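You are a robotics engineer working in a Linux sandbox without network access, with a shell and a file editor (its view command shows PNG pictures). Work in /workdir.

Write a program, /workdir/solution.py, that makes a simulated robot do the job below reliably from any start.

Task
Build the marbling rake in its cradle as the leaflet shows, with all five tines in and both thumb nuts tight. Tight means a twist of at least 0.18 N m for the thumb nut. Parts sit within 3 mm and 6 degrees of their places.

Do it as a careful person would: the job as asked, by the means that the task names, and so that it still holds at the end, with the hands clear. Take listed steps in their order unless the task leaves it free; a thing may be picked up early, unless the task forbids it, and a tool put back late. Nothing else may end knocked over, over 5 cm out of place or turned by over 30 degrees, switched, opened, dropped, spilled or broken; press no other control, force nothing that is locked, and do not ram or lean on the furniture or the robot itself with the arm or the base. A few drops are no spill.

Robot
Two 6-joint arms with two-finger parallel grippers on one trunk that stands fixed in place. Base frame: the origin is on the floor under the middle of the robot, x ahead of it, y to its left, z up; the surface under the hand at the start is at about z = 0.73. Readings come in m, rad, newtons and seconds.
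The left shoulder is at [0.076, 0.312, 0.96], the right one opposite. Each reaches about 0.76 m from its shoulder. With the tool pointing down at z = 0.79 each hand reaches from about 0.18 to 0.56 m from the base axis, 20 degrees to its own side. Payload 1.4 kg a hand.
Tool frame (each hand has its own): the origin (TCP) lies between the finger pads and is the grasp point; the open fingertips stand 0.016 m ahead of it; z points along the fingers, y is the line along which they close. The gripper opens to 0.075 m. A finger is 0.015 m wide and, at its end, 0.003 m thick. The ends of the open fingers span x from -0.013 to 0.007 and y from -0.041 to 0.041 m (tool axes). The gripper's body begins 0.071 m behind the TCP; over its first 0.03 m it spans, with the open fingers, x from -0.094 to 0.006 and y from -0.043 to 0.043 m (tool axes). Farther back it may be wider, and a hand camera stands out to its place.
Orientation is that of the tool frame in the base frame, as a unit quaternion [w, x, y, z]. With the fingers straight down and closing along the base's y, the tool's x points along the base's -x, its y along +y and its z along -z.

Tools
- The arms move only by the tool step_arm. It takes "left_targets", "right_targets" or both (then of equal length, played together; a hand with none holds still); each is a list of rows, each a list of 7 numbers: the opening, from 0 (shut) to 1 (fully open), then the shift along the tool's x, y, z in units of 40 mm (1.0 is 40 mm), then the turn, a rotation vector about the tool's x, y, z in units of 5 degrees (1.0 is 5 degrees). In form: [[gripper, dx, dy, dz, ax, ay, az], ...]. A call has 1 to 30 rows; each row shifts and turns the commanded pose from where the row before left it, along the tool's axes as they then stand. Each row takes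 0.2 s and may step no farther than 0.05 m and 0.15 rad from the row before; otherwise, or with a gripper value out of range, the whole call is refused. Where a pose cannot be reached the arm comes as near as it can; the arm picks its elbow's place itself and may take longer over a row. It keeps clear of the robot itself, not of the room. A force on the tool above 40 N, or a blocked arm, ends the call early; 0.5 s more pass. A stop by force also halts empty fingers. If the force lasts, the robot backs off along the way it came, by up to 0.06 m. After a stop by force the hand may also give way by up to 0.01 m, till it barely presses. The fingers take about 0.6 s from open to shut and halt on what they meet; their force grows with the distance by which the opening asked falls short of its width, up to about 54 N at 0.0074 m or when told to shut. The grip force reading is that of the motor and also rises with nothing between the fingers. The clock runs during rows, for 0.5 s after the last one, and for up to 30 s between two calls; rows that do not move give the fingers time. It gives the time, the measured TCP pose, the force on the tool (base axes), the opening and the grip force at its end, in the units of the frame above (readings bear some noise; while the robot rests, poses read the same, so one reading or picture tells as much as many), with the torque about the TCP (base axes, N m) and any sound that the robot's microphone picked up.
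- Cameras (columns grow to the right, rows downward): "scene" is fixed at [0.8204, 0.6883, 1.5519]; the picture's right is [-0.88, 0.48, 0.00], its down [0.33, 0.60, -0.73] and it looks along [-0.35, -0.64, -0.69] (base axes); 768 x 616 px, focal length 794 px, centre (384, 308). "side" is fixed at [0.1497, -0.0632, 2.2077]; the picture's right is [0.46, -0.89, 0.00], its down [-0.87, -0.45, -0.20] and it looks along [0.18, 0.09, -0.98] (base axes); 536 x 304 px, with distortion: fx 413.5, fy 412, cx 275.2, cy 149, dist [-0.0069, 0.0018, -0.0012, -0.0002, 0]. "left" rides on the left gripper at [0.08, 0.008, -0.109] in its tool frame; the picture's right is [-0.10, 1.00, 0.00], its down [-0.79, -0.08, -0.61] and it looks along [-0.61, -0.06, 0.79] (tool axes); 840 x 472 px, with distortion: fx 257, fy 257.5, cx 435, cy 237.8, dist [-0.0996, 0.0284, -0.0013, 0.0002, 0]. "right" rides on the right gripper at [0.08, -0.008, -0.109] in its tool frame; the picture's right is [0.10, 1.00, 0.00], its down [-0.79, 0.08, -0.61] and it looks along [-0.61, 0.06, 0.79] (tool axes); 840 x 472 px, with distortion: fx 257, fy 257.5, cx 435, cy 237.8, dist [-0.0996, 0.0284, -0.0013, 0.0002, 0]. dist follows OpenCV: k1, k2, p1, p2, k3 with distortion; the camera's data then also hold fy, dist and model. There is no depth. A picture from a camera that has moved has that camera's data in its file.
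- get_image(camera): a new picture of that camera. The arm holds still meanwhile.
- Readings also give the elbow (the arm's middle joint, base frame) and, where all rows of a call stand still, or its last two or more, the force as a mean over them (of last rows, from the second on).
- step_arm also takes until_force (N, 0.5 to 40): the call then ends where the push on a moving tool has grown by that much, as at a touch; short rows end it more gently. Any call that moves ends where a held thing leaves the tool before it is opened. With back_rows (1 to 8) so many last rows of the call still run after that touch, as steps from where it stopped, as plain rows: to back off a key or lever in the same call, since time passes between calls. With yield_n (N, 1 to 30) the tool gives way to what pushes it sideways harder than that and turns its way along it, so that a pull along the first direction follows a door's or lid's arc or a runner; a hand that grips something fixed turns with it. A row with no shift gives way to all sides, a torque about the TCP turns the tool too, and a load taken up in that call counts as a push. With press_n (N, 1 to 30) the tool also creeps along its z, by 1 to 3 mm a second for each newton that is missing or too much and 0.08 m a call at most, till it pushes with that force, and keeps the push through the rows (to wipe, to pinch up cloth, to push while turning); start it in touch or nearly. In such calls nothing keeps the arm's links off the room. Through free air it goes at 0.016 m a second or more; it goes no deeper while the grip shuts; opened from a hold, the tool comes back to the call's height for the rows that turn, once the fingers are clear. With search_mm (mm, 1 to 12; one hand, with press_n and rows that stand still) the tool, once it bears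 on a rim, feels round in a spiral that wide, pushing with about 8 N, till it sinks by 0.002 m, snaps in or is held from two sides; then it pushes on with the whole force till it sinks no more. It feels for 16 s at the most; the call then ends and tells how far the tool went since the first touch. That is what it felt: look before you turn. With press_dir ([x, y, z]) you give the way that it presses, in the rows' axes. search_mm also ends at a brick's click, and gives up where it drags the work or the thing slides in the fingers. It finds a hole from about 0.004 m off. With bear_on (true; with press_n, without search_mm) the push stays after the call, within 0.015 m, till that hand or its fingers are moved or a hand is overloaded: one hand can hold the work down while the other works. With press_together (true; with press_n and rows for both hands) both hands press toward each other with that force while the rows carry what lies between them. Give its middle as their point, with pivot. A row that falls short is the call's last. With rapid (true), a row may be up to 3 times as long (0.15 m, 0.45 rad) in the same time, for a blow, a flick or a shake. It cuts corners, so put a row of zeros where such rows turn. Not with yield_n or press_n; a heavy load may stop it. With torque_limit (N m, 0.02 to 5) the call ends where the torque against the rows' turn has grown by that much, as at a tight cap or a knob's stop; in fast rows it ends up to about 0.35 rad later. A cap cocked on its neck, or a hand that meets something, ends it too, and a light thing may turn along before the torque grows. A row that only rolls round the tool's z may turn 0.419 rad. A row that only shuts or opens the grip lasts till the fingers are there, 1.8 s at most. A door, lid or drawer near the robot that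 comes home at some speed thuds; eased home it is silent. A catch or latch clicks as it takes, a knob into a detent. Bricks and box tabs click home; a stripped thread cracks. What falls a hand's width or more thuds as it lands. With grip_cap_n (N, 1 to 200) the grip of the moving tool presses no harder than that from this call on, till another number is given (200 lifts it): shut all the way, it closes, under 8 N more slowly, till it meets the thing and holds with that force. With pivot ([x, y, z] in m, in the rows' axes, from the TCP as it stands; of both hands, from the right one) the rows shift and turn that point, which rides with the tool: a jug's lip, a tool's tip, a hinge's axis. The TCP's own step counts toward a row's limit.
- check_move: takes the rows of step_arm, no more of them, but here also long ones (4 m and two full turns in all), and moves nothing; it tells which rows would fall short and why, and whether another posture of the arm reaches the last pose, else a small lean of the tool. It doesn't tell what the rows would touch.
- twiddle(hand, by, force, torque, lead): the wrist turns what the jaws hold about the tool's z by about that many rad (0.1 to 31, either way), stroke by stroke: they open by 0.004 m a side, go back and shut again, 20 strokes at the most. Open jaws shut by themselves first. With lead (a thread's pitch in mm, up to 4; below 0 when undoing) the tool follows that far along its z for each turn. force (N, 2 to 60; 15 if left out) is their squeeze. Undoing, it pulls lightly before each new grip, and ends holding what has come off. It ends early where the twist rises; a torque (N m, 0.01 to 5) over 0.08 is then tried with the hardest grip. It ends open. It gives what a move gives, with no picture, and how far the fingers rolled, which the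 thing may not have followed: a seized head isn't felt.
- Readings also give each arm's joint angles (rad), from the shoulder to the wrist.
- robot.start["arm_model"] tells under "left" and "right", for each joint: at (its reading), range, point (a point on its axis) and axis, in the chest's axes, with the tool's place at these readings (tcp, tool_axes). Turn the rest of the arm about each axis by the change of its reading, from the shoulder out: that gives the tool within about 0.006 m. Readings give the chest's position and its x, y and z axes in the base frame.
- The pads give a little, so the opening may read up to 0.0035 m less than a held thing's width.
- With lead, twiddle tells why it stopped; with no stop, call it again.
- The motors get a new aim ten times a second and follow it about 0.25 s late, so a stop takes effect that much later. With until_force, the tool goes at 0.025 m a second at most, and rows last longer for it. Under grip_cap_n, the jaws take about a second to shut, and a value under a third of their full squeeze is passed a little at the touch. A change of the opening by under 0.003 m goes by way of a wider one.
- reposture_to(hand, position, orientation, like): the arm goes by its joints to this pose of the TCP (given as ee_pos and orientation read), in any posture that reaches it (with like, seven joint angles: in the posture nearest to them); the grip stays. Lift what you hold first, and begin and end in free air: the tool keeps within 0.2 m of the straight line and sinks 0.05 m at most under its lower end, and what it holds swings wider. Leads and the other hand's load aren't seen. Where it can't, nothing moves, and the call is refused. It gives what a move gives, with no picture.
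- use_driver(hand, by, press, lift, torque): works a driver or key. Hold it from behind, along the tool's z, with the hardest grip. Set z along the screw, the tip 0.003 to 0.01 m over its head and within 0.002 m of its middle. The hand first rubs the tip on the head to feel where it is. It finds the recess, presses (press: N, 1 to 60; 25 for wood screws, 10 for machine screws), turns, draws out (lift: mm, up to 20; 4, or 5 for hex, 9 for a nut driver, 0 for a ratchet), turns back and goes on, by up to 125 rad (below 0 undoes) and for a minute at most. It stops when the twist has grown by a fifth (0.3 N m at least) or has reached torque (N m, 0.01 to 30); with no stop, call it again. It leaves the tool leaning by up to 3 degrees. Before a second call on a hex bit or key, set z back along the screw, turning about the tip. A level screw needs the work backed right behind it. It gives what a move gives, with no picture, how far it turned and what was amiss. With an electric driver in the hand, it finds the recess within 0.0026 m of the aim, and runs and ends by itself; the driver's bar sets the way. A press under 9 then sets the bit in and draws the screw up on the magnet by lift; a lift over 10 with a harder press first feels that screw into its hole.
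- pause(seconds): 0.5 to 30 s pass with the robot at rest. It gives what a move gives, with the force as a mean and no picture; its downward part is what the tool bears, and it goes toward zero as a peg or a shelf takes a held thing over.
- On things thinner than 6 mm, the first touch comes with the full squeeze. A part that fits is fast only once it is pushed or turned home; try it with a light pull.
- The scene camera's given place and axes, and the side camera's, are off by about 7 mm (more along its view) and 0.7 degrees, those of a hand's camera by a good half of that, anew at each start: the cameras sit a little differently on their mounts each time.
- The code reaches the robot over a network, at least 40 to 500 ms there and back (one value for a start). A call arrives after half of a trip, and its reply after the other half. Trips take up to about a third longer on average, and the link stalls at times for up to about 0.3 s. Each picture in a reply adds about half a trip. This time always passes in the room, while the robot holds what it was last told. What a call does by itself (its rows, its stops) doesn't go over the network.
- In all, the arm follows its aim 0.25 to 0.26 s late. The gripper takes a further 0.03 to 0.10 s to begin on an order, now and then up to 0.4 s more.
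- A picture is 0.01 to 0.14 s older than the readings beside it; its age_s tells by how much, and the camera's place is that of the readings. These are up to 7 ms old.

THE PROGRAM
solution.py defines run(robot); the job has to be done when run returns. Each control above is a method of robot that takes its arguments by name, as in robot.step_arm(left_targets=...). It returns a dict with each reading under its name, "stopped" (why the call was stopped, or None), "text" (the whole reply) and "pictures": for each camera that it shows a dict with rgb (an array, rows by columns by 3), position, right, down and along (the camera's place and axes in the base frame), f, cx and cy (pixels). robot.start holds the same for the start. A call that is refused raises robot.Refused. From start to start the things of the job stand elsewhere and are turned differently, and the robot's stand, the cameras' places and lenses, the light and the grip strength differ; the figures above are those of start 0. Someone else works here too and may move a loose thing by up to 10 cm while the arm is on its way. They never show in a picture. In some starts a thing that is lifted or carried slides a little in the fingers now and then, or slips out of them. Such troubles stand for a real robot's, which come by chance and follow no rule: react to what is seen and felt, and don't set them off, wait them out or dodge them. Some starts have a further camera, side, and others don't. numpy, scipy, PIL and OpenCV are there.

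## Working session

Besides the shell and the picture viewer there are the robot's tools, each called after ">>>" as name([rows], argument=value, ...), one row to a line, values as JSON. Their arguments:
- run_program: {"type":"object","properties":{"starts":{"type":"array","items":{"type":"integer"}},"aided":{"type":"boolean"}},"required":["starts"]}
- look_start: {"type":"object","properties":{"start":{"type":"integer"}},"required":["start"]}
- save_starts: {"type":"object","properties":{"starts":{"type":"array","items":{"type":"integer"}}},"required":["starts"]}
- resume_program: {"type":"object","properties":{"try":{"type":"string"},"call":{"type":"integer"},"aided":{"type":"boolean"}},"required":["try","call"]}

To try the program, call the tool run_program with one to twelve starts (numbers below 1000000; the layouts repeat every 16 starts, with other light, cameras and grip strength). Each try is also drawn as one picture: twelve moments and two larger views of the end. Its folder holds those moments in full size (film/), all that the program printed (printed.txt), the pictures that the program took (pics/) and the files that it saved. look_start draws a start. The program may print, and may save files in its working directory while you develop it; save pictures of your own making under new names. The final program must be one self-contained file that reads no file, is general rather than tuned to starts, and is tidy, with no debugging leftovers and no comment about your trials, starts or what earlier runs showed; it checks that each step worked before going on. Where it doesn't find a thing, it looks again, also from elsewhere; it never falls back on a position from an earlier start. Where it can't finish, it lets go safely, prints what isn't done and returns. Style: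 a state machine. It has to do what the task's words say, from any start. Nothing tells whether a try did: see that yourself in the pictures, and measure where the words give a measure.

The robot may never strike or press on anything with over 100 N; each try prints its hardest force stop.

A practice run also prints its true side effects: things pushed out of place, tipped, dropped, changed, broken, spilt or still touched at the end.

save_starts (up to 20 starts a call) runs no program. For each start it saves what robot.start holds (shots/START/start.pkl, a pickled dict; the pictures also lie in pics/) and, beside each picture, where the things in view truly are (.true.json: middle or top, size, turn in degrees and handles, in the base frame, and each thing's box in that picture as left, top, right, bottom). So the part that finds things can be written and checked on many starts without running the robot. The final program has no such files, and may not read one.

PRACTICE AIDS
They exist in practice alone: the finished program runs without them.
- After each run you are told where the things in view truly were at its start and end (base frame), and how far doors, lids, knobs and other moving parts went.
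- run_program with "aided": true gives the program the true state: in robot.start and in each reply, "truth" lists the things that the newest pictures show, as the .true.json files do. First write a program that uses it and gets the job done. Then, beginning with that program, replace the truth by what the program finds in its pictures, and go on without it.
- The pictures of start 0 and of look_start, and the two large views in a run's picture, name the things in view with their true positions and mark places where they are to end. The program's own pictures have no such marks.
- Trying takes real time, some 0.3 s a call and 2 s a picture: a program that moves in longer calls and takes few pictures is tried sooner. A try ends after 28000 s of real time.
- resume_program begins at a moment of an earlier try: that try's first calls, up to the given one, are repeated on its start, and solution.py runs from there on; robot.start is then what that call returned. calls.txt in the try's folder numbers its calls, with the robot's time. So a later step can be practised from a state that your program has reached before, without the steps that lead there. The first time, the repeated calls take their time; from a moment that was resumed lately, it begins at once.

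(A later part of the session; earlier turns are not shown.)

```bash
cd /workdir && cat src/c_arm.py
```

```text
# ---------------------------------------------------------------- the arms

class Chain:
    """An arm's nominal kinematics, in the base frame."""

    MOVING = [0, 1, 3, 4, 5, 6]

    def __init__(self, model, chest):
        self.rest = np.array(model["at"])[self.MOVING]
        self.low, self.high = np.array(model["range"])[self.MOVING].T
        self.points = carry(chest, np.array(model["point"])[self.MOVING])
        axes = np.array(model["axis"])[self.MOVING] @ chest[:3, :3].T
        self.axes = axes / np.linalg.norm(axes, axis=1, keepdims=True)
        self.crosses = np.array([np.cross(np.eye(3), axis) for axis in self.axes])
        self.tool = chest @ pose_of(model["tcp"], np.array(model["tool_axes"]).T)

    def forward(self, joints):
        """The tool's pose, and the joints' points and axes."""
        angles = (joints - self.rest)[:, None, None]
        spins = np.eye(3) + np.sin(angles) * self.crosses + (1 - np.cos(angles)) * (self.crosses @ self.crosses)
        steps = np.tile(np.eye(4), (6, 1, 1))
        steps[:, :3, :3] = spins
        steps[:, :3, 3] = self.points - np.einsum("kij,kj->ki", spins, self.points)
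        links = np.array(list(itertools.accumulate(steps, np.matmul)))
        points = np.einsum("kij,kj->ki", links[:, :3, :3], self.points) + links[:, :3, 3]
        return links[-1] @ self.tool, points, np.einsum("kij,kj->ki", links[:, :3, :3], self.axes)

    def jacobian(self, joints, point=(0, 0, 0)):
        tool, points, axes = self.forward(joints)
        return tool, np.vstack([np.cross(axes, carry(tool, point) - points).T, axes.T])

    def elbow_up(self, tools):
        """Joint angles for an array of poses, in closed form; where they are out of reach the elbow is straight."""
        normal, roll_axis = self.axes[1], self.axes[5]
        outward = np.cross(normal, UP)
        wrist = self.points[5] + roll_axis * ((self.points[4] - self.points[5]) @ roll_axis)
        moves = tools @ inverse(self.tool)
        wrists, rolls = moves[..., :3, :] @ np.r_[wrist, 1] - self.points[0], moves[..., :3, :3] @ roll_axis
        outwards = wrists * (1, 1, 0) / np.linalg.norm(wrists[..., :2], axis=-1, keepdims=True)

        def in_plane(vectors, out):
            return vectors[..., 2] + 1j * (vectors * out).sum(-1)

        shoulder, upper, fore, hand = in_plane(np.diff([*self.points[:4], wrist], axis=0), outward)
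        pitch = np.angle(in_plane(rolls, outwards) / in_plane(roll_axis, outward))
        span = in_plane(wrists, outwards) - hand * np.exp(1j * pitch) - shoulder
        bend = np.arccos(np.clip((abs(span) ** 2 - abs(upper) ** 2 - abs(fore) ** 2) / (2 * abs(upper * fore)), -1, 1))
        lift = np.angle(span / upper / (abs(upper) + abs(fore) * np.exp(1j * bend)))
        bend -= np.angle(fore / upper)
        normals = np.cross(UP, outwards)
        hinge, marks = np.cross(normals, rolls), moves[..., :3, :3] @ self.axes[4]
        return self.rest + np.stack([
            self.axes[0, 2] * np.arctan2(outwards @ normal, outwards @ outward), lift, bend, wrapped(pitch - lift - bend),
            np.arcsin(roll_axis @ normal) - np.arcsin(np.clip((rolls * normals).sum(-1), -1, 1)),
            wrapped(np.arctan2((np.cross(hinge, marks) * rolls).sum(-1), (hinge * marks).sum(-1)) + self.rest[5]) - self.rest[5]], -1)

    def solve(self, target, joints):
        """Joint angles for the target near the given ones, or None."""
        scale = np.array([1, 1, 1, 0.2, 0.2, 0.2])
        last = np.inf
        for count in range(40):
            tool, slopes = self.jacobian(joints)
            miss = twist_between(tool, target) * scale
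            size = np.linalg.norm(miss)
            if size < 2e-5:
                return joints
            if count > 6 and size > 0.97 * last:
                break
            last, slopes = size, slopes * scale[:, None]
            step = np.linalg.solve(slopes.T @ slopes + 2e-5 * np.eye(6), slopes.T @ miss)
            joints = np.clip(joints + step * min(1, 0.4 / abs(step).max()), self.low, self.high)
        return None


class Calibration:
    """A Kalman filter for where the tool and its camera truly are, given the motors' angles."""

    OFFSETS, SAG, PLAY, BASE, FLANGE, MOUNT = (slice(0, 6), slice(6, 8), slice(8, 14), slice(14, 20),
                                               slice(20, 23), slice(23, 26))
    PLAY_SIZE = np.array([2.0, 2.0, 2.0, 3.0, 3.0, 4.0]) * 1e-3

    def __init__(self, chain, jig_in_base, mount):
        self.chain, self.base, self.mount = chain, inverse(jig_in_base), mount
        self.state = np.zeros(26)
        self.covariance = np.diag(np.r_[0.012, 0.02, 0.02, 0.04, 0.04, 0.06, 0.02, 0.02, self.PLAY_SIZE,
                                        0.015, 0.015, 0.006, 0.008, 0.012, 0.015, [0.003] * 3, [0.006] * 3] ** 2)
        self.last_joints = None

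    def _parts(self, joints, state):
        _, points, _ = self.chain.forward(joints)
        overhang = np.linalg.norm(points[3, :2] - points[1:3, :2], axis=1) / 0.25 - (1.6, 0.9)
        offsets = state[self.OFFSETS] + state[self.PLAY]
        offsets[1:3] += state[self.SAG] * overhang
        base = self.base @ displaced(np.eye(4), state[self.BASE], self.chain.points[0])
        return offsets, base, pose_of(state[self.FLANGE])

    def tool(self, joints, state=None):
        offsets, base, flange = self._parts(joints, self.state if state is None else state)
        return base @ self.chain.forward(joints + offsets)[0] @ flange

    def camera_in_tool(self, state=None):
        return displaced(self.mount, np.r_[0, 0, 0, (self.state if state is None else state)[self.MOUNT]], FINGERTIP)

    def camera(self, joints, state=None):
        return self.tool(joints, state) @ self.camera_in_tool(state)

    def jacobian(self, joints, point):
        offsets, base, flange = self._parts(joints, self.state)
        slopes = self.chain.jacobian(joints + offsets, carry(flange, point))[1]
        return np.kron(np.eye(2), base[:3, :3]) @ slopes

    def postures(self, tools):
        """Rough motor angles for an array of poses."""
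        offsets, base, flange = self._parts(self.chain.rest, self.state)
        return self.chain.elbow_up(inverse(base) @ tools @ inverse(flange)) - self.state[self.OFFSETS]

    def joints_for(self, tool, near):
        """Motor angles that truly bring the tool to the pose, or None."""
        for _ in range(2):
            offsets, base, flange = self._parts(near, self.state)
            found = self.chain.solve(inverse(base) @ tool @ inverse(flange), near + offsets)
            if found is None:
                return None
            near = found - offsets
        return near

    def _slopes(self, joints, state):
        camera = self.camera(joints, state)
        return camera, np.array([twist_between(camera, self.camera(joints, state + 1e-5 * unit)) / 1e-5
                                 for unit in np.eye(len(state))]).T

    def predict(self, joints):
        """The camera's expected pose and the covariance of its twist."""
        if self.last_joints is not None:
            kept = np.ones(len(self.state))
            kept[self.PLAY] = 0.85 * np.exp(-abs(joints - self.last_joints).max() / 0.4)
            self.state *= kept
            self.covariance *= np.outer(kept, kept)
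            self.covariance[self.PLAY, self.PLAY] += np.diag((1 - kept[self.PLAY] ** 2) * self.PLAY_SIZE ** 2)
        self.last_joints = joints
        return self.belief(joints)

    def belief(self, joints):
        camera, slopes = self._slopes(joints, self.state)
        return camera, slopes @ self.covariance @ slopes.T + spread(0.3 * MM, 0.001)

    def update(self, joints, camera, information):
        """Takes in a camera pose that was measured with this information matrix."""
        noise = np.linalg.inv(information + spread(1.0, 1.0)) + spread(0.05 * MM, 2e-4)
        state = self.state
        for _ in range(3):
            expected, slopes = self._slopes(joints, state)
            gain = self.covariance @ slopes.T @ np.linalg.inv(slopes @ self.covariance @ slopes.T + noise)
            state = self.state + gain @ (twist_between(expected, camera) + slopes @ (state - self.state))
        rest = np.eye(len(state)) - gain @ slopes
        self.state, self.covariance = state, rest @ self.covariance @ rest.T + gain @ noise @ gain.T


class Setback(Exception):
    """A step did not work out; the state machine decides how to go on."""


class Interrupted(Setback):
    """The robot ended a move early."""


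class Arm:
    """Moves one hand to true poses, allowing for the friction in its soft joints, and takes its pictures."""

    FRICTION = np.array([6.2, 15.0, 5.0, 4.0, 4.5, 5.5]) * 1e-3
    BACKLASH = 0.0028

    def __init__(self, robot, side, jig_in_base):
        self.robot, self.side, self.sign = robot, side, 1 if side == "left" else -1
        start = robot.start
        self.first_view = View(start["pictures"][side])
        self.chain = Chain(start["arm_model"][side], pose_of(start["chest position"], np.array(start["chest axes"]).T))
        self.joints = np.array(start[side + "_joint angles"])[Chain.MOVING]
        self.take(start)
        self.aim, self.bias = self.joints.copy(), np.zeros(6)
        self.command = self.chain.forward(self.aim)[0]
        mount = inverse(self.command) @ self.first_view.pose
        self.calibration = Calibration(self.chain, jig_in_base, mount)
        self.grip, self.held, self.parked, self.calibrated = 1.0, None, False, False

    def take(self, reply, aims=()):
        """Reads the joints from a reply; the first link trails its motor by the backlash."""
        self.reply = reply
        joints = np.array(reply[self.side + "_joint angles"])[Chain.MOVING]
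        tool, slopes = self.chain.jacobian(joints)
        slopes = slopes[:3]
        miss = np.array(reply[self.side + "_ee_pos"]) - tool[:3, 3]
        joints += slopes.T @ np.linalg.solve(slopes @ slopes.T + 0.03 * np.eye(3), miss)
        link = self.joints[0]
        for aim in aims:
            link = np.clip(link, aim[0] - 2 * self.FRICTION[0], aim[0] + 2 * self.FRICTION[0])
        joints[0] = np.clip(link, joints[0] - self.BACKLASH, joints[0] + self.BACKLASH)
        self.joints = joints
        self.opening = float(reply[self.side + "_width"])

    @property
    def tool(self):
        return self.calibration.tool(self.joints)

    def joints_for(self, tool, near=None):
        return self.calibration.joints_for(tool, self.joints if near is None else near)

    def posture(self, tool):
        """Joint angles for the tool's pose with the elbow up, or None."""
        return self.joints_for(tool, np.clip(self.calibration.postures(tool), self.chain.low, self.chain.high))

    def ease(self, tools):
        """How well the arm takes each of an array of poses: 1 with room to spare, 0 at a joint's or the reach's end."""
        joints = self.calibration.postures(tools)
        room = np.minimum(joints - self.chain.low, self.chain.high - joints).min(-1)
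        return np.minimum(np.minimum(room, (joints[..., 2] - 0.42) / 2) / 0.25, 1)

    def raised(self, joints, angle):
        """The joint angles with the shoulder drawn up and the hand's lean kept."""
        return np.clip(joints + angle * np.array([0, -1, 0, 1, 0, 0]), self.chain.low + 0.03, self.chain.high - 0.03)

    def play(self, aims, **options):
        """Runs through joint aims, one row each unless a step is too long for that."""
        rows, marks, pose = [], [], self.command
        for aim in aims:
            start, target = pose, self.chain.forward(aim)[0]
            whole = twist_between(start, target)
            count = int(max(np.linalg.norm(whole[:3]) / 0.048, np.linalg.norm(whole[3:]) / 0.145)) + 1
            for k in range(1, count + 1):
                following = displaced(start, whole * k / count)
                step = inverse(pose) @ following
                rows.append([float(v) for v in (self.grip, *step[:3, 3] / 0.04, *turn_vector(step[:3, :3]) / (5 * DEG))])
                marks.append((following, aim))
                pose = following
        for first in range(0, len(rows), 30):
            reply = self.robot.step_arm(**{self.side + "_targets": rows[first:first + 30]}, **options)
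            self.take(reply, [aim for _, aim in marks[first:first + 30]])
            self.command, self.aim = marks[first:first + 30][-1]
            if reply["stopped"] or "out of reach" in reply["text"]:
                self.relax("the commanded pose is now the measured one" in (reply["stopped"] or ""))
                raise Interrupted(f"the {self.side} arm did not get there: {reply['stopped'] or 'out of reach'}")

    def relax(self, done):
        """Sets the commanded pose to where the hand is, unless the robot has done so."""
        self.aim = self.joints.copy()
        self.command = self.chain.forward(self.aim)[0]
        if not done:
            x, y, z, w = Rotation.from_matrix(self.command[:3, :3]).as_quat()
            with contextlib.suppress(self.robot.Refused):
                self.robot.reposture_to(hand=self.side, position=self.command[:3, 3].tolist(),
                                        orientation=[float(v) for v in (w, x, y, z)], like=self.reply[self.side + "_joint angles"])

    def aims_along(self, path):
        """Joint aims that draw the joints along a path of joint angles, against their friction."""
        aims, ways, last = [], np.zeros(6), self.joints
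        for joints in path:
            moving = abs(joints - last) > 0.0005
            ways, last = np.where(moving, np.sign(joints - last), ways), np.where(moving, joints, last)
            aims.append(joints + self.bias + ways * self.FRICTION)
        return aims

    def follow(self, path, free=True):
        """Follows joint angles; in free air, what is missed at the end corrects later aims."""
        self.play(self.aims_along(path))
        if free:
            self.bias = np.clip(self.bias + np.clip(0.5 * (path[-1] - self.joints), -0.004, 0.004), -0.025, 0.025)

    def line(self, target, step=0.02, point=(0, 0, 0)):
        """Joint angles along a straight line of a point of the tool, easing out at the end."""
        start, near = self.tool, self.joints
        whole = twist_between(start, target, point)
        count = int(max(np.linalg.norm(whole[:3]), 0.22 * np.linalg.norm(whole[3:])) / step) + 1
        path = []
        for share in [*np.arange(1, count) / count, 1 - 0.45 / count, 1 - 0.1 / count, 1]:
            near = self.joints_for(displaced(start, whole * share, carry(start, point)), near)
            if near is None:
                raise Setback(f"the {self.side} arm cannot reach along a line")
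            path.append(near)
        return path

    def glide(self, target, step=0.02, point=(0, 0, 0), free=True):
        self.follow(self.line(target, step, point), free)

    def swing(self, corners):
        """Moves through joint angles on straight lines between them, easing into each."""
        path, start = [], self.joints
        for end in corners:
            distance = np.linalg.norm((self.calibration.tool(end) - self.calibration.tool(start))[:3, 3])
            count = int(max(abs(end - start).max() / 0.1, distance / 0.03)) + 3
            path += [start + share * (end - start) for share in np.sin(np.arange(1, count + 1) / count * np.pi / 2)]
            start = end
        self.follow(path)

    def misses(self, target, point, tolerance):
        return abs(twist_between(self.tool, target, point) / tolerance).max() > 1

    def settle(self, target, point, tolerance, rounds=4):
        """Brings a point of the tool to its place, within a tolerance for each part of the twist.

        The large joints stick and slip, so the last millimetres are left to the wrist where it can make them.
        """
        for _ in range(rounds):
            if not self.misses(target, point, tolerance):
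                return
            miss = twist_between(self.tool, target, point) / tolerance
            slopes = self.calibration.jacobian(self.joints, point) / tolerance[:, None]
            for free in ([3, 4, 5], [0, 3, 4, 5], [0, 2, 3, 4, 5], [0, 1, 2, 3, 4, 5]):
                change = np.zeros(6)
                change[free] = np.linalg.lstsq(slopes[:, free], miss, rcond=None)[0]
                if abs(miss - slopes @ change).max() < 0.6:
                    break
            change[abs(change) * abs(slopes).max(0) < 0.25] = 0
            self.follow([self.joints + 0.6 * change, self.joints + change])

        """Moves the fingers, which are sometimes slow to start."""
        self.grip = float(np.clip(opening / FULL_OPENING, 0, 1))
        self.play([self.joints + self.bias] * 2)
        if self.opening < self.grip * FULL_OPENING - 3 * MM:
            self.play([self.aim] * 2)

    def grasp(self, width):
        """Shuts the fingers and tells whether they hold something of this width."""
        self.set_grip(0)
        if not self.holds(width):
            note('slow grasp', opening=np.array(self.opening), width=np.array(width))
            self.play([self.aim] * 2)
        return self.holds(width)

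    def bodies_at(self, tool, opening=None):
        held = [(self.held.shape, tool @ self.held.in_hand)] if self.held else []
        return hand_bodies(tool, self.opening if opening is None else opening) + [(CAMERA_HOUSING, tool)] + held

    def bodies(self):
        return self.bodies_at(self.tool)

    def links(self):
        """(shape, pose) of the upper arm and the forearm."""
        _, points, axes = self.chain.forward(self.joints)
        ways = np.diff(points[1:4], axis=0) - np.outer(np.diff(points[1:4], axis=0) @ axes[1], axes[1])
        ways /= np.linalg.norm(ways, axis=1, keepdims=True)
        return [(ARM_LINK, self.calibration.base @ pose_of(point, np.c_[way, axes[1], np.cross(way, axes[1])]))
                for point, way in zip(points[1:], ways)]

    def holds(self, width):
        return -4 * MM < self.opening - width < 2 * MM

    def mount_camera(self, views):
        """Corrects the camera's place on the hand by where pictures show the open fingertips; False if they do not."""
        view, across = self.first_view, np.array([0, self.opening + FINGERTIP_THICKNESS, 0])
        view.pose = self.calibration.mount
        greys = [other.rgb.astype(np.float32).mean(2) for other in [view] + views]
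        pixels = []
        for side in (-0.99, 0.99):
            found = (fingertip_pixel(grey, view.project(FINGERTIP + side * across / 2)) for grey in greys + [np.max(greys, axis=0)])
            found = np.array([pixel for pixel in found if pixel is not None]).reshape(-1, 2)
            agreeing = np.linalg.norm(found - found[:, None], axis=2) < 0.5
            if agreeing.sum() == len(found):
                return False
            pixels.append(found[agreeing[agreeing.sum(1).argmax()]].mean(0))
        first, second = view.rays(pixels)
        depths = np.linalg.lstsq(np.c_[-first, second], across, rcond=None)[0]
        offset = view.eye + (depths[0] * first + depths[1] * second) / 2 - FINGERTIP
        if np.linalg.norm(offset) > 0.02:
            return False
        self.calibration.mount[:3, 3] -= offset
        self.calibration.state[Calibration.FLANGE] += offset
        return True

    def look(self, things, other_arm):
        """Takes a picture and places it against the jig, which the things and the other arm may hide in part."""
        view = View(self.robot.get_image(camera=self.side)["pictures"][self.side])
        view.pose, view.doubt = self.calibration.predict(self.joints)
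        view.blockers = [body for body in self.bodies() if body[0] is not CAMERA_HOUSING] + other_arm
        rough = np.sqrt(view.doubt[3:, 3:].trace()) > 0.03
        fit = Fit(JIG, np.eye(4), [view], 2 * view.doubt, view.eye, things)
        fit.solve(0.8 if rough else 0.68, 5 if rough else 2, (10, 8, 6, 6, 4, 4, 3, 2, 1.5) if rough else (4, 3, 2, 1.5))
        view.support = fit.support
        view.placed = fit.support > 0.55 and fit.count > (300 if rough else 40)
        if view.placed:
            self.calibration.update(self.joints, inverse(fit.pose) @ view.pose, fit.information)
            view.pose, view.doubt = self.calibration.belief(self.joints)
        view.blockers = hand_bodies(self.tool, self.opening) + other_arm
        return view
```

```bash
cd /workdir && awk '/^== CHOOSE .* c186/,/c290/' runs/024_start38/dev.txt | cut -c1-220 | head -120; cat rebuild.py; cat show.py
```

```text
== CHOOSE flat tine c186 t576
   plan part=handle bar worth=0.74 arm=right g=93 heading=-3 lean=36 side=-1 fitting=True
== TAKE handle bar c186 t578
81 r take c190 0.81  [ 0.2 -0.2  1.2] 
     measure handle 0.74/158 [  1.2  -0.4   0.2 -16.2 -13.1   8. ] z 741.7
82 r align c192 0.73  [0.3 0.4 0.2] 
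     measure handle 0.68/174 [-1.8  0.1 -0.6  2.9  2.  -0.6] z 741.0
83 r align c194 0.77  [-0.1  0.2 -0.7] 
     measure handle 0.63/178 [ 0.1 -0.1 -0.1 -0.1  4.6 -2.2] z 740.9
84 r align c196 0.66  [-0.   0.3  0.6] 
     measure handle 0.66/173 [-0.6  0.2  0.1  7.9  7.  -0.2] z 741.1
85 r align c199 0.65  [-0.1 -0.7 -0.6] 
     measure handle 0.53/180 [ 0.2 -0.  -0.1 -2.5  3.  -0.1] z 741.0
   at grip miss=[ -0.6  -0.5  -0.8  -0.  -11.3  -0.1]
86 r take c201 0.64  [ 0.1 -0.7  0.1] 
     measure handle 0.70/163 [ 0.5  0.2 -0.1  1.   2.3  4. ] z 740.9
87 r measure_grip c203 0.81  [ 0.   0.3 -0.4] held 0.69/166  [-0.2 -0.1 -0.1  4.3 -2.8 -0.8]
   grip was=0.6941247582435608 now=[0.73, 0.7] change=[ 0.1 -0.2  0.6 -6.9 -7.4 -1.5]
== CARRY handle bar c203 t617
   carry seat=0.0 rest=0.68
== LAY_DOWN handle bar c203 t617
88 r lay_down c206 0.80  [-1.4  0.7  0.8] held 0.73/164  [-0.   0.1 -0.1 -4.6  6.9 -1.2]
89 r align c208 0.74  [-0.5  0.1  0.1] held 0.73/169  [ 0.1  0.1 -0.1 -5.9  1.4  3.3]
90 r lay_down c210 0.75  [ 0.1 -0.1  0.3] held 0.75/170  [ 0.  -0.  -0.  -0.9  0.9  0.7]
   laid at=[ 1.8  0.7  0.7  1.   3.4 -2.6]
91 r lay_down c213 0.81  [ 0.  -0.1 -0.2] 
     measure handle 0.70/171 [  0.1   0.1   1.2  -8.6 -14.8  -0.8] z 731.2
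== CHOOSE handle bar c213 t645
   plan part=handle bar worth=0.95 arm=right g=12 heading=0 lean=29 side=0 fitting=True
== TAKE handle bar c213 t646
92 r take c216 0.81  [2.2 0.7 0.1] 
     measure handle 0.69/234 [-1.7 -0.1  1.7 -7.1 15.2 -5.3] z 732.9
   review was=0.6934546828269958 now=0.6796881556510925
93 r align c218 0.78  [ 0.2 -0.1  0.1] 
     measure handle 0.63/269 [ 0.3 -0.5  0.1 -1.5  3.1  0.5] z 733.0
94 r align c220 0.80  [-0.6 -0.2 -0.1] 
     measure handle 0.64/271 [  0.1   0.1   0.6 -12.   -0.4   0.9] z 733.6
95 r align c222 0.86  [0.8 0.4 0.2] 
     measure handle 0.67/284 [-0.5  0.3  0.  12.1 10.3 -2. ] z 733.6
96 r align c225 0.88  [-0.5 -0.4 -0. ] 
     measure handle 0.71/289 [ 0.  -0.  -0.2  4.9 -1.2  1.3] z 733.4
   at grip miss=[ -1.   -0.5  -1.1  -6.5 -13.1  -4.7]
97 r take c227 0.80  [0.2 0.  0.1] 
     measure handle 0.68/288 [0.2 0.5 0.1 2.2 4.8 2.6] z 733.5
98 r measure_grip c229 0.81  [-0.3 -0.2 -0.2] held 0.73/287  [-0.1 -0.   0.1 -0.2  0.4 -0.9]
   grip was=0.7328629493713379 now=[0.71, 0.71] change=[ 0.   0.  -0.1 -0.1 -2.   0.1]
== CARRY handle bar c229 t678
   carry seat=0.0 rest=0.68
== LAY_DOWN handle bar c229 t678
99 r lay_down c231 0.82  [-0.  -0.2 -0.1] held 0.72/285  [0.  0.  0.  0.6 1.4 0.3]
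100 r align c233 0.78  [0.2 0.1 0.1] held 0.64/288  [ 0.1 -0.  -0.1  0.3  0.9  0.8]
101 r lay_down c235 0.82  [0.1 0.  0.1] held 0.65/287  [ 0.1 -0.  -0.  -0.2  1.2 -0.5]
   laid at=[-2.  -1.   3.7 -6.4 11.  -1. ]
102 r lay_down c238 0.84  [ 0.2  0.  -0.1] 
     measure handle 0.71/246 [-0.2 -1.5  3.   3.8  3.5  2.7] z 733.0
== CHOOSE handle bar c238 t697
   plan part=handle bar worth=0.95 arm=right g=12 heading=0 lean=30 side=0 fitting=True
== TAKE handle bar c238 t697
103 r take c241 0.80  [0.4 0.1 0. ] 
     measure handle 0.70/240 [-0.1  0.5  0.1  1.8  6.9 -1.2] z 733.1
104 r align c243 0.76  [-0.2 -0.   0. ] 
     measure handle 0.68/258 [  0.3   0.4  -0.1 -11.   -0.4  -0.8] z 733.0
105 r align c245 0.81  [-0.1 -0.   0. ] 
     measure handle 0.71/265 [-0.3  0.2  0.2 -5.4  6.8  1.2] z 733.2
106 r align c247 0.81  [-0.2 -0.   0. ] 
     measure handle 0.70/282 [ 0.2 -0.1  0.1 -4.3 -1.   0.2] z 733.3
107 r align c250 0.75  [-0.  0.  0.] 
     measure handle 0.70/281 [ 0.1 -0.2  0.2 -1.6 -0.6 -0.4] z 733.5
   at grip miss=[-0.1  0.4  0.7  1.3 -2.2  0.9]
108 r take c252 0.81  [-0. -0.  0.] 
     measure handle 0.74/282 [-0.1  1.5  0.2  0.9 -0.1 -0.2] z 733.7
109 r measure_grip c254 0.76  [ 0.1  0.2 -0. ] held 0.74/287  [-0.1  0.1  0.2 -0.2  2.3 -0.2]
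   grip was=0.7431057691574097 now=[0.73, 0.75] change=[-0.  -0.  -0.1  0.2  1.  -0.1]
== CARRY handle bar c254 t723
   carry seat=0.0 rest=0.68
== LAY_DOWN handle bar c254 t723
110 r lay_down c256 0.81  [-0.2 -0.2 -0.1] held 0.74/283  [-0.  -0.   0.  -0.2  3.3 -0. ]
111 r align c258 0.81  [-0.1  0.   0. ] held 0.62/284  [ 0.1 -0.  -0.1  0.3  1.1  0.7]
112 r lay_down c260 0.75  [0.1 0.  0.1] held 0.70/285  [ 0.  -0.  -0.1  0.1 -2.3 -0.4]
   laid at=[-2.3 -1.1  3.3 -8.3 11.1  1.8]
113 r lay_down c263 0.75  [ 0.5  0.1 -0.1] 
     measure handle 0.70/231 [-0.5 -0.7  3.1  4.   9.2  4.2] z 733.1
== CHOOSE handle bar c263 t740
   plan part=handle bar worth=0.95 arm=right g=12 heading=0 lean=31 side=0 fitting=True
== TAKE handle bar c263 t743
114 r take c266 0.70  [ 0.2 -0.  -0. ] 
     measure handle 0.67/235 [ 0.2 -0.2  0.  -3.6  5.5 -2.7] z 733.2
   review was=0.6714064478874207 now=0.6657758951187134
115 r align c268 0.84  [-0.4 -0.1 -0. ] 
     measure handle 0.71/263 [ -0.1   0.8   0.1 -11.9  -0.7   0.5] z 733.3
116 r align c270 0.77  [0.1 0.1 0.1] 
     measure handle 0.71/278 [ 0.4  0.1  0.1 -5.1 -1.9  1.4] z 733.4
117 r align c272 0.80  [-0.4 -0.2 -0. ] 
     measure handle 0.71/279 [-0.3 -0.6  0.1 -2.1  1.1 -2.9] z 733.5
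   at grip miss=[ 0.9  0.7 -0.7  8.3 -0.4 -4.2]
118 r take c274 0.73  [-0.1  0.   0. ] 
     measure handle 0.71/285 [-0.1  1.7  0.1  4.5  0.   4.2] z 733.6
119 r measure_grip c276 0.82  [ 0.3  0.2 -0. ] held 0.74/283  [-0.1  0.   0.2 -0.5  0.5 -0.7]
   grip was=0.7372112274169922 now=[0.75, 0.75] change=[-0.   0.  -0.1  0.1  1.  -0. ]
== CARRY handle bar c276 t766
   carry seat=0.0 rest=0.68
== LAY_DOWN handle bar c276 t766
120 r lay_down c278 0.78  [ 0.  -0.1 -0. ] held 0.71/282  [ 0.  -0.  -0.   0.1 -1.1 -0.1]
121 r align c280 0.77  [-0.2 -0.1  0. ] held 0.68/281  [ 0.   0.  -0.1  0.6 -0.9  0.4]
122 r lay_down c282 0.79  [0.2 0.1 0.1] held 0.71/284  [ 0.  -0.  -0.1  0.1  0.6  0.1]
   laid at=[-1.3 -0.9  3.6 -5.7  7.4  1. ]
123 r lay_down c285 0.81  [-0.1 -0.  -0.1] 
     measure handle 0.72/236 [ -0.6  -0.3   3.4 -13.9  10.8   2.1] z 733.4
== CHOOSE handle bar c285 t786
   plan part=handle bar worth=0.95 arm=right g=12 heading=0 lean=31 side=-1 fitting=True
== TAKE handle bar c285 t787
124 r take c288 0.79  [ 0.3  0.  -0. ] 
     measure handle 0.70/239 [ 0.1 -0.3  0.3 -5.7  9.  -1.4] z 733.6
125 r align c290 0.80  [-0.1  0.   0. ] 
"""Rebuilds a Workplace from a logged snapshot, without a robot."""
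from lv import *
def place_from(run, index=-1, calls=None):
    L=pickle.load(open(f'runs/{run}/log.pkl','rb'))['states']
    s=L[index] if calls is None else [x for x in L if x['calls']<=calls][-1]
    W=Workplace.__new__(Workplace); W.robot=None; W.rake=s['rake']; W.base=s['base']; W.fixed_cameras=s['cameras']; W.arms=[]; W.parts=[]
    W.spots = carry(W.base, box((0.29, 0.35), (-0.2, -0.1, 0, 0.1, 0.2), (0,)))[:, :2]; W.random=np.random.RandomState(0)
    for a,c,k in zip(s['arms'],s['chains'],s['cals']):
        arm=Arm.__new__(Arm); arm.__dict__.update(a); arm.held=None
        arm.chain=Chain.__new__(Chain); arm.chain.__dict__.update(c)
        arm.calibration=Calibration.__new__(Calibration); arm.calibration.__dict__.update(k); arm.calibration.chain=arm.chain
        W.arms.append(arm)
    for p in s['parts']:
        part=Part(p['kind']); part.__dict__.update(p); W.parts.append(part)
    return W
from lv import *
import sys
run=sys.argv[1]; kind=sys.argv[2]; half=int(sys.argv[3]); ds=load(run)
ims=[]
for k in map(int,sys.argv[4:]):
    d=ds[k]; v=view(d)
    bodies=[(SHAPES[kk],p) for kk,p in d.get('parts',[]) if p is not None and (kk==kind or kind=='all')]
    c=carry(d['tool'],FINGERTIP) if 'tool' in d else np.array([0,0,.78])
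    ims.append(around(v,c,(int(half*1.3),half),max(1,round(190/half)),bodies,label=k))
mont(ims,'v/show.png',3)
```

```bash
cd /workdir && cat src/a_geometry.py
```

```text
"""Builds the marbling rake in its cradle: round tines, flat tines, handle bar, thumb nuts.

All places are given in the jig's frame: the origin lies on the floor under the middle of the
rake head, y runs along the rake head, x away from the robot and z up.  The hand cameras find
their own pose against a model of the jig, which also calibrates the soft arms as they work.
"""
import contextlib
import enum
import itertools

import cv2
import numpy as np
from scipy.spatial import ConvexHull
from scipy.spatial.transform import Rotation

MM = 0.001
DEG = np.pi / 180
UP = np.array([0.0, 0.0, 1.0])


# ---------------------------------------------------------------- poses

def turn(vector):
    return Rotation.from_rotvec(vector).as_matrix()


def turn_vector(matrix):
    return Rotation.from_matrix(matrix).as_rotvec()


def pose_of(position=(0, 0, 0), axes=None):
    pose = np.eye(4)
    pose[:3, 3] = position
    if axes is not None:
        u, _, v = np.linalg.svd(axes)
        pose[:3, :3] = u @ v
    return pose


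def flat_pose(x, y, z, yaw=0.0):
    return pose_of((x, y, z), turn(UP * yaw))


def inverse(pose):
    result = np.eye(4)
    result[:3, :3] = pose[:3, :3].T
    result[:3, 3] = -pose[:3, 3] @ pose[:3, :3]
    return result


def carry(pose, points):
    return np.asarray(points) @ pose[:3, :3].T + pose[:3, 3]


def carry_each(poses, points):
    return points @ poses[:, :3, :3].transpose(0, 2, 1) + poses[:, None, :3, 3]


def poses_of(positions, axes):
    poses = np.tile(np.eye(4), (len(positions), 1, 1))
    poses[:, :3, 3], poses[:, :3, :3] = positions, axes
    return poses


def spun(vector, centre=(0, 0, 0)):
    """The pose that turns about a centre."""
    return displaced(np.eye(4), np.r_[0, 0, 0, vector], centre)


def displaced(pose, twist, centre=None):
    """The pose turned by twist[3:] about the centre and shifted by twist[:3]."""
    centre = pose[:3, 3] if centre is None else np.asarray(centre)
    spin = turn(twist[3:])
    result = np.eye(4)
    result[:3, :3] = spin @ pose[:3, :3]
    result[:3, 3] = centre + spin @ (pose[:3, 3] - centre) + twist[:3]
    return result


def shifted(pose, shift):
    return displaced(pose, np.r_[shift, 0, 0, 0])


def twist_between(start, end, point=(0, 0, 0)):
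    """Shift of a point that rides with the pose, and the turn, from one pose to another."""
    return np.r_[carry(end, point) - carry(start, point), turn_vector(end[:3, :3] @ start[:3, :3].T)]


def spread(shift, angle):
    """A covariance of twists from standard deviations."""
    return np.diag(np.r_[np.broadcast_to(shift, 3), np.broadcast_to(angle, 3)] ** 2)


def spread_in(pose, shift, angle):
    """A covariance of twists from standard deviations along a pose's own axes."""
    axes = np.kron(np.eye(2), pose[:3, :3])
    return axes @ spread(shift, angle) @ axes.T


def tilt_of(pose):
    return float(np.arccos(np.clip(pose[2, 2], -1, 1)))


def yaw_of(pose):
    return float(np.arctan2(pose[1, 0] - pose[0, 1], pose[0, 0] + pose[1, 1]))


def wrapped(angle, period=2 * np.pi):
    return (angle + period / 2) % period - period / 2


def heading_of(tool):
    """The direction in which the tool leans, or would lean: square to the line along which it closes."""
    return float(np.arctan2(-tool[0, 1], tool[1, 1]))


def tool_axes(yaw, lean):
    """Fingers down and closing level, leaning away from the camera toward the direction yaw."""
    return turn(UP * yaw) @ turn([0, -lean, 0]) @ np.diag([-1.0, 1.0, -1.0])


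# ---------------------------------------------------------------- shapes

def box(xs, ys, zs):
    return np.array(list(itertools.product(xs, ys, zs)), float)


def ring(x, y, z, radius, count=24):
    angles = np.arange(count) * 2 * np.pi / count
    return np.c_[x + radius * np.cos(angles), y + radius * np.sin(angles), np.full(count, z)]


def rod(x, y, *levels, count=24):
    """An upright body of revolution from (z, radius) pairs."""
    return np.vstack([ring(x, y, z, radius, count) for z, radius in levels])


def along(start, end, spacing):
    count = max(1, int(np.linalg.norm(end - start) / spacing))
    return start + ((np.arange(count) + 0.5) / count)[:, None] * (end - start)


class Shape:
    """A union of convex pieces, with outlines (marks) drawn on its faces."""

    def __init__(self, pieces, marks=(), spacing=2 * MM):
        self.pieces = pieces
        planes, samples = [], []
        self.hulls = [ConvexHull(vertices) for vertices in pieces]
        for vertices, hull in zip(pieces, self.hulls):
            planes.append(np.unique(hull.equations.round(7), axis=0))
            for face, neighbours in enumerate(hull.neighbors):
                for k, other in enumerate(neighbours):
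                    normals = hull.equations[[face, other], :3]
                    if other > face and normals[0] @ normals[1] < 0.9999:
                        start, end = vertices[np.delete(hull.simplices[face], k)]
                        samples.append(self._edge(start, end, normals, spacing))
        for outline in marks:
            for start, end in zip(outline, np.roll(outline, 1, axis=0)):
                samples.append(self._edge(start, end, np.zeros((2, 3)), spacing))
        self.planes = np.vstack(planes)
        self.first = np.cumsum([0] + [len(p) for p in planes[:-1]])
        self.points, self.tangents, self.side_a, self.side_b = np.split(np.vstack(samples), 4, axis=1)
        self.sharp = (self.side_a * self.side_b).sum(1) < 0.6
        corners = np.vstack(pieces + [self.points])
        self.skin = corners[np.unique((corners / (3 * MM)).round(), axis=0, return_index=True)[1]]
        self.low, self.high = corners.min(0), corners.max(0)

    @staticmethod
    def _edge(start, end, normals, spacing):
        points = along(start, end, spacing)
        rest = np.r_[(end - start) / np.linalg.norm(end - start), normals.ravel()]
        return np.c_[points, np.tile(rest, (len(points), 1))]

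    def distance(self, points):
        """A lower bound of each point's distance from the shape; below zero inside it."""
        heights = points @ self.planes[:, :3].T + self.planes[:, 3]
        return np.maximum.reduceat(heights, self.first, axis=-1).min(-1)

    def nearest(self, points, limit):
        """The least distance of any of the points, as far as it is below the limit."""
        near = points[((points > self.low - limit) & (points < self.high + limit)).all(1)]
        return min(limit, self.distance(near).min()) if len(near) else limit

    def hides(self, points, eye, margin):
        """Which points the shape, grown by the margin, hides from the eye."""
        here = points @ self.planes[:, :3].T + self.planes[:, 3] - margin
        there = self.planes[:, :3] @ eye + self.planes[:, 3] - margin
        crossing = here / (here - there + 1e-12)
        enter = np.maximum.reduceat(np.where(there <= here, crossing, 0), self.first, axis=1)
        leave = np.minimum.reduceat(np.where(there > here, crossing, 1), self.first, axis=1)
        return (np.maximum(enter, 0) < np.minimum(leave, 1)).any(1)

    def outline(self, eyes):
        """Which edge samples make a line in a picture taken from an eye, or from each of several."""
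        facing_a, facing_b = (eyes @ side.T - (self.points * side).sum(1) for side in (self.side_a, self.side_b))
        return np.where(self.sharp, np.maximum(facing_a, facing_b) >= 0, facing_a * facing_b < 0)

    def surface(self, count, pieces):
        """Points spread evenly over the outside of the first so many pieces, and their normals."""
        random = np.random.RandomState(0)
        triangles = np.vstack([hull.points[hull.simplices] for hull in self.hulls[:pieces]])
        normals = np.vstack([hull.equations[:, :3] for hull in self.hulls[:pieces]])
        areas = np.linalg.norm(np.cross(triangles[:, 1] - triangles[:, 0], triangles[:, 2] - triangles[:, 0]), axis=1)
        chosen = np.searchsorted(np.cumsum(areas) / areas.sum(), (np.arange(count) + 0.5) / count)
        points = (triangles[chosen] * random.dirichlet(np.ones(3), count)[..., None]).sum(1)
        outside = self.distance(points + 0.1 * MM * normals[chosen]) > 0
        return points[outside], normals[chosen[outside]]


def clearance(bodies, obstacles, limit=0.02):
    """The least distance between two lists of (shape, pose), as far as it is below the limit."""
    for (shape, pose), (other, other_pose) in itertools.product(bodies, obstacles):
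        relative = inverse(other_pose) @ pose
        middle = carry(relative, (shape.low + shape.high) / 2)
        outside = np.maximum(np.maximum(other.low - middle, middle - other.high), 0)
        if np.linalg.norm(outside) < np.linalg.norm(shape.high - shape.low) / 2 + max(limit, 0):
            limit = min(limit, other.nearest(carry(relative, shape.skin), max(limit, 0)),
                        shape.nearest(carry(inverse(relative), other.skin), max(limit, 0)))
    return limit


# ---------------------------------------------------------------- the jig and the parts

TABLE_Z, BOARD_Z, POST_Z, RAKE_Z, STUD_Z = 0.730, 0.741, 0.793, 0.795, 0.830
BOARD_X, BOARD_Y = (-0.090, 0.160), (-0.280, 0.280)
STUD_YS = (0.078, -0.078)
SEAT_YS = {"round": (0.052, 0.0, -0.052), "flat": (0.026, -0.026)}
POSTS = (("round", -0.035, 0.220), ("round", -0.035, 0.165), ("round", -0.035, -0.220),
         ("flat", 0.025, 0.195), ("flat", -0.035, -0.165))
HEAD_HEIGHT, TINE_LENGTH = 0.014, 0.050
BAR_Z, BAR_THICKNESS, HANDLE_HEIGHT = RAKE_Z + HEAD_HEIGHT, 0.010, 0.048
NUT_RADIUS, NUT_HEIGHT, BOSS_RADIUS, BOSS_HEIGHT = 0.0144, 0.017, 0.0089, 0.005

RAKE_PIECES = [box((-0.016, 0.016), (-0.096, 0.096), (0.779, RAKE_Z))] + [
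    rod(0, y, (RAKE_Z, 0.004), (STUD_Z - 0.001, 0.004), (STUD_Z, 0.0031), count=16) for y in STUD_YS]
RAKE_HOLES = [ring(0, y, RAKE_Z, 0.0026, 12) for y in SEAT_YS["round"]] + [
    box((-0.0018, 0.0018), (y - 0.0063, y + 0.0063), (RAKE_Z,))[[0, 1, 3, 2]] for y in SEAT_YS["flat"]]
RAKE = Shape(RAKE_PIECES, RAKE_HOLES)
CRADLE_PIECES = [box((-0.027, 0.027), (s * 0.068, s * 0.1078), (BOARD_Z, 0.7909)) for s in (1, -1)]
DARK_PIECES = CRADLE_PIECES + [box((-0.022, 0.022), (-0.068, 0.068), (BOARD_Z,))]
JIG = Shape([box(BOARD_X, BOARD_Y, (TABLE_Z, BOARD_Z))] + RAKE_PIECES + CRADLE_PIECES
            + [box((x - 0.013, x + 0.013), (y - 0.013, y + 0.013), (BOARD_Z, POST_Z)) for _, x, y in POSTS],
            RAKE_HOLES, 3 * MM)
TABLE_AND_LEAFLET = Shape([box((-0.6, 0.6), (-1, 1), (0.6, TABLE_Z)),
                           np.vstack([box((0.19, 0.6), (-0.4, 0.4), (TABLE_Z,)),
                                      box((0.30, 0.6), (-0.4, 0.4), (1.0,))])], spacing=1.0)
TRUNK = Shape([box((-0.12, 0.165), (-0.44, 0.44), (0.76, 0.88)), rod(0, 0, (0.88, 0.06), (1.6, 0.06), count=8)], spacing=1.0)

# A tine's origin lies under its head; that of the handle bar and of a nut in its bottom face.
SHAPES = {
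    "round": Shape([rod(0, 0, (0, 0.007), (HEAD_HEIGHT - 0.0004, 0.007)),
                    rod(0, 0, (0, 0.0025), (-0.044, 0.0025), (-TINE_LENGTH, 0.0005), count=16)], spacing=1.5 * MM),
    "flat": Shape([box((-0.006, 0.006), (-0.008, 0.008), (0, HEAD_HEIGHT - 0.0004)),
                   np.vstack([box((-0.0015, 0.0015), (-0.006, 0.006), (0, -0.044)),
                              box((-0.0004, 0.0004), (-0.003, 0.003), (-TINE_LENGTH,))])], spacing=1.5 * MM),
    "handle": Shape([box((-0.014, 0.014), (-0.096, 0.096), (0, BAR_THICKNESS)),
                     np.vstack([box((-0.007, 0.007), (-0.026, 0.026), (BAR_THICKNESS,)),
                                box((-0.007, 0.007), (-0.032, 0.032), (0.040,)),
                                box((-0.007, 0.007), (-0.0305, 0.0305), (0.045,)),
                                box((-0.006, 0.006), (-0.026, 0.026), (HANDLE_HEIGHT - 0.0003,))])],
                    [ring(0, y, BAR_THICKNESS, 0.0042, 12) for y in STUD_YS]),
    "nut": Shape([rod(0, 0, (BOSS_HEIGHT, NUT_RADIUS), (NUT_HEIGHT, NUT_RADIUS), count=36),
                  rod(0, 0, (0, BOSS_RADIUS), (BOSS_HEIGHT, BOSS_RADIUS))],
                 [ring(0, 0, z, 0.0041, 16) for z in (0, NUT_HEIGHT)], 1.5 * MM),
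}

# ---------------------------------------------------------------- the hand, in the tool's frame

FULL_OPENING = 0.075
FINGERTIP = np.array([0.006, 0.0, 0.016])
FINGERTIP_THICKNESS = 0.0034
FINGER_SECTIONS = ((0.016, -0.004, FINGERTIP_THICKNESS), (-0.004, -0.020, 0.0085), (-0.038, -0.048, 0.022),
                   (-0.058, -0.088, 0.026), (-0.072, -0.090, 0.026))


def finger_shape(side):
    sections = [box((back, FINGERTIP[0]), (0, side * thickness), (z,)) for z, back, thickness in FINGER_SECTIONS]
    return Shape([np.vstack(pair) for pair in zip(sections, sections[1:])], spacing=4 * MM)


FINGERS = {side: finger_shape(side) for side in (1, -1)}
PALM = Shape([box((-0.094, 0.006), (-0.043, 0.043), (-0.101, -0.066)),
              rod(-0.044, 0, (-0.101, 0.031), (-0.240, 0.031), count=12)], spacing=8 * MM)
CAMERA_HOUSING = Shape([box((-0.015, 0.080), (-0.012, 0.012), (-0.122, -0.109)),
                        box((0.072, 0.102), (-0.021, 0.021), (-0.132, -0.103))], spacing=6 * MM)

ARM_LINK = Shape([box((-0.05, 0.31), (-0.05, 0.05), (-0.05, 0.05))], spacing=1.0)


def hand_bodies(tool, opening):
    """(shape, pose) of the fingers and the palm."""
    return [(FINGERS[s], tool @ pose_of((0, s * opening / 2, 0))) for s in (1, -1)] + [(PALM, tool)]
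```

```bash
cd /workdir && for s in 43 47; do grep -n -B8 -A12 SHORT runs/024_start$s/dev.txt | cut -c1-330; done
```

```text
235-111 r align c274 0.72  [-0.3  0.1  0. ] held 0.74/269  [ 0.  -0.  -0.1 -1.2 -4.2 -0.2]
236-112 r lay_down c276 0.75  [ 0.1 -0.4  0.1] held 0.70/273  [-0.2 -0.  -0.1 -0.3 -5.6 -0.5]
237-   laid at=[-1.7  3.9  1.3 26.9  5.1 -6.3]
238-113 r lay_down c279 0.90  [ 0.6 -0.3  0.1] 
239-     measure handle 0.79/232 [-0.7  0.4  1.7  2.3  6.1 -6.3] z 731.7
240-== CHOOSE handle bar c279 t791
241-   plan part=handle bar worth=1.28 arm=right g=25 heading=90 lean=35 side=0 fitting=True
242-== TAKE handle bar c279 t792
243:   SHORT ["right hand out of reach, approached as far as the arm can: row 24 (row 24: the arm would meet the robot's body; short by 0.001 m and 0.07 rad)"]
244-Setback: the right arm did not get there: out of reach
245-== RECOVER handle bar c282 t801
246-== SEEK handle bar c282 t801
247-== CHOOSE handle bar c282 t801
248-   plan part=handle bar worth=1.28 arm=left g=26 heading=-90 lean=40 side=0 fitting=True
249-== TAKE handle bar c282 t802
250-114 l take c286 0.84  [1.2 0.8 0.4] 
251-     measure handle 0.71/378 [ 0.3 -0.7 -1.4 13.  -4.1  2.4] z 730.3
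252-115 l align c289 0.82  [-0.2  0.3 -0.3] 
253-     measure handle 0.70/396 [-0.3  0.5  0.2  3.5  0.2 -0.2] z 730.5
254-116 l align c291 0.83  [ 0.2 -0.1  0.2] 
255-     measure handle 0.73/388 [ 0.3  0.2 -0.1  1.5 -0.  -2.7] z 730.4
239-117 r align c280 0.78  [ 0.3 -0.1 -0. ] held 0.72/279  [ 0.   0.   0.  -0.9  1.3 -0.4]
240-118 r lay_down c282 0.79  [-0.1  0.3  0.3] held 0.72/283  [ -0.6   0.   -0.3   0.1 -12.5  -0.8]
241-   laid at=[-1.3  2.8  0.  10.5  4.5  1.7]
242-119 r lay_down c285 0.83  [ 0.4 -0.2 -0.1] 
243-     measure handle 0.74/226 [-0.6  0.3  1.1  2.1  4.9  2. ] z 731.1
244-== CHOOSE handle bar c285 t938
245-   plan part=handle bar worth=1.29 arm=right g=25 heading=90 lean=35 side=0 fitting=True
246-== TAKE handle bar c285 t939
247:   SHORT ["right hand out of reach, approached as far as the arm can: row 23 (row 23: the arm would meet the robot's body; short by 0.001 m and 0.07 rad)"]
248-Setback: the right arm did not get there: out of reach
249-== RECOVER handle bar c288 t950
250-== SEEK handle bar c288 t950
251-== CHOOSE handle bar c288 t950
252-   plan part=handle bar worth=1.28 arm=left g=26 heading=-90 lean=40 side=0 fitting=True
253-== TAKE handle bar c288 t951
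254-120 l take c292 0.92  [0.4 0.5 1.6] 
255-     measure handle 0.84/375 [ 0.   0.  -0.7  1.3 -2.  -2.5] z 730.4
256-121 l align c295 0.97  [-0.3  0.1 -0.1] 
257-     measure handle 0.82/386 [-0.   0.6  0.1  9.7 -0.4 -0.5] z 730.5
258-122 l align c297 0.95  [-0.1  0.1 -0.1] 
259-     measure handle 0.87/397 [-0.3  0.1  0.1 -0.2  0.3  1. ] z 730.6
```

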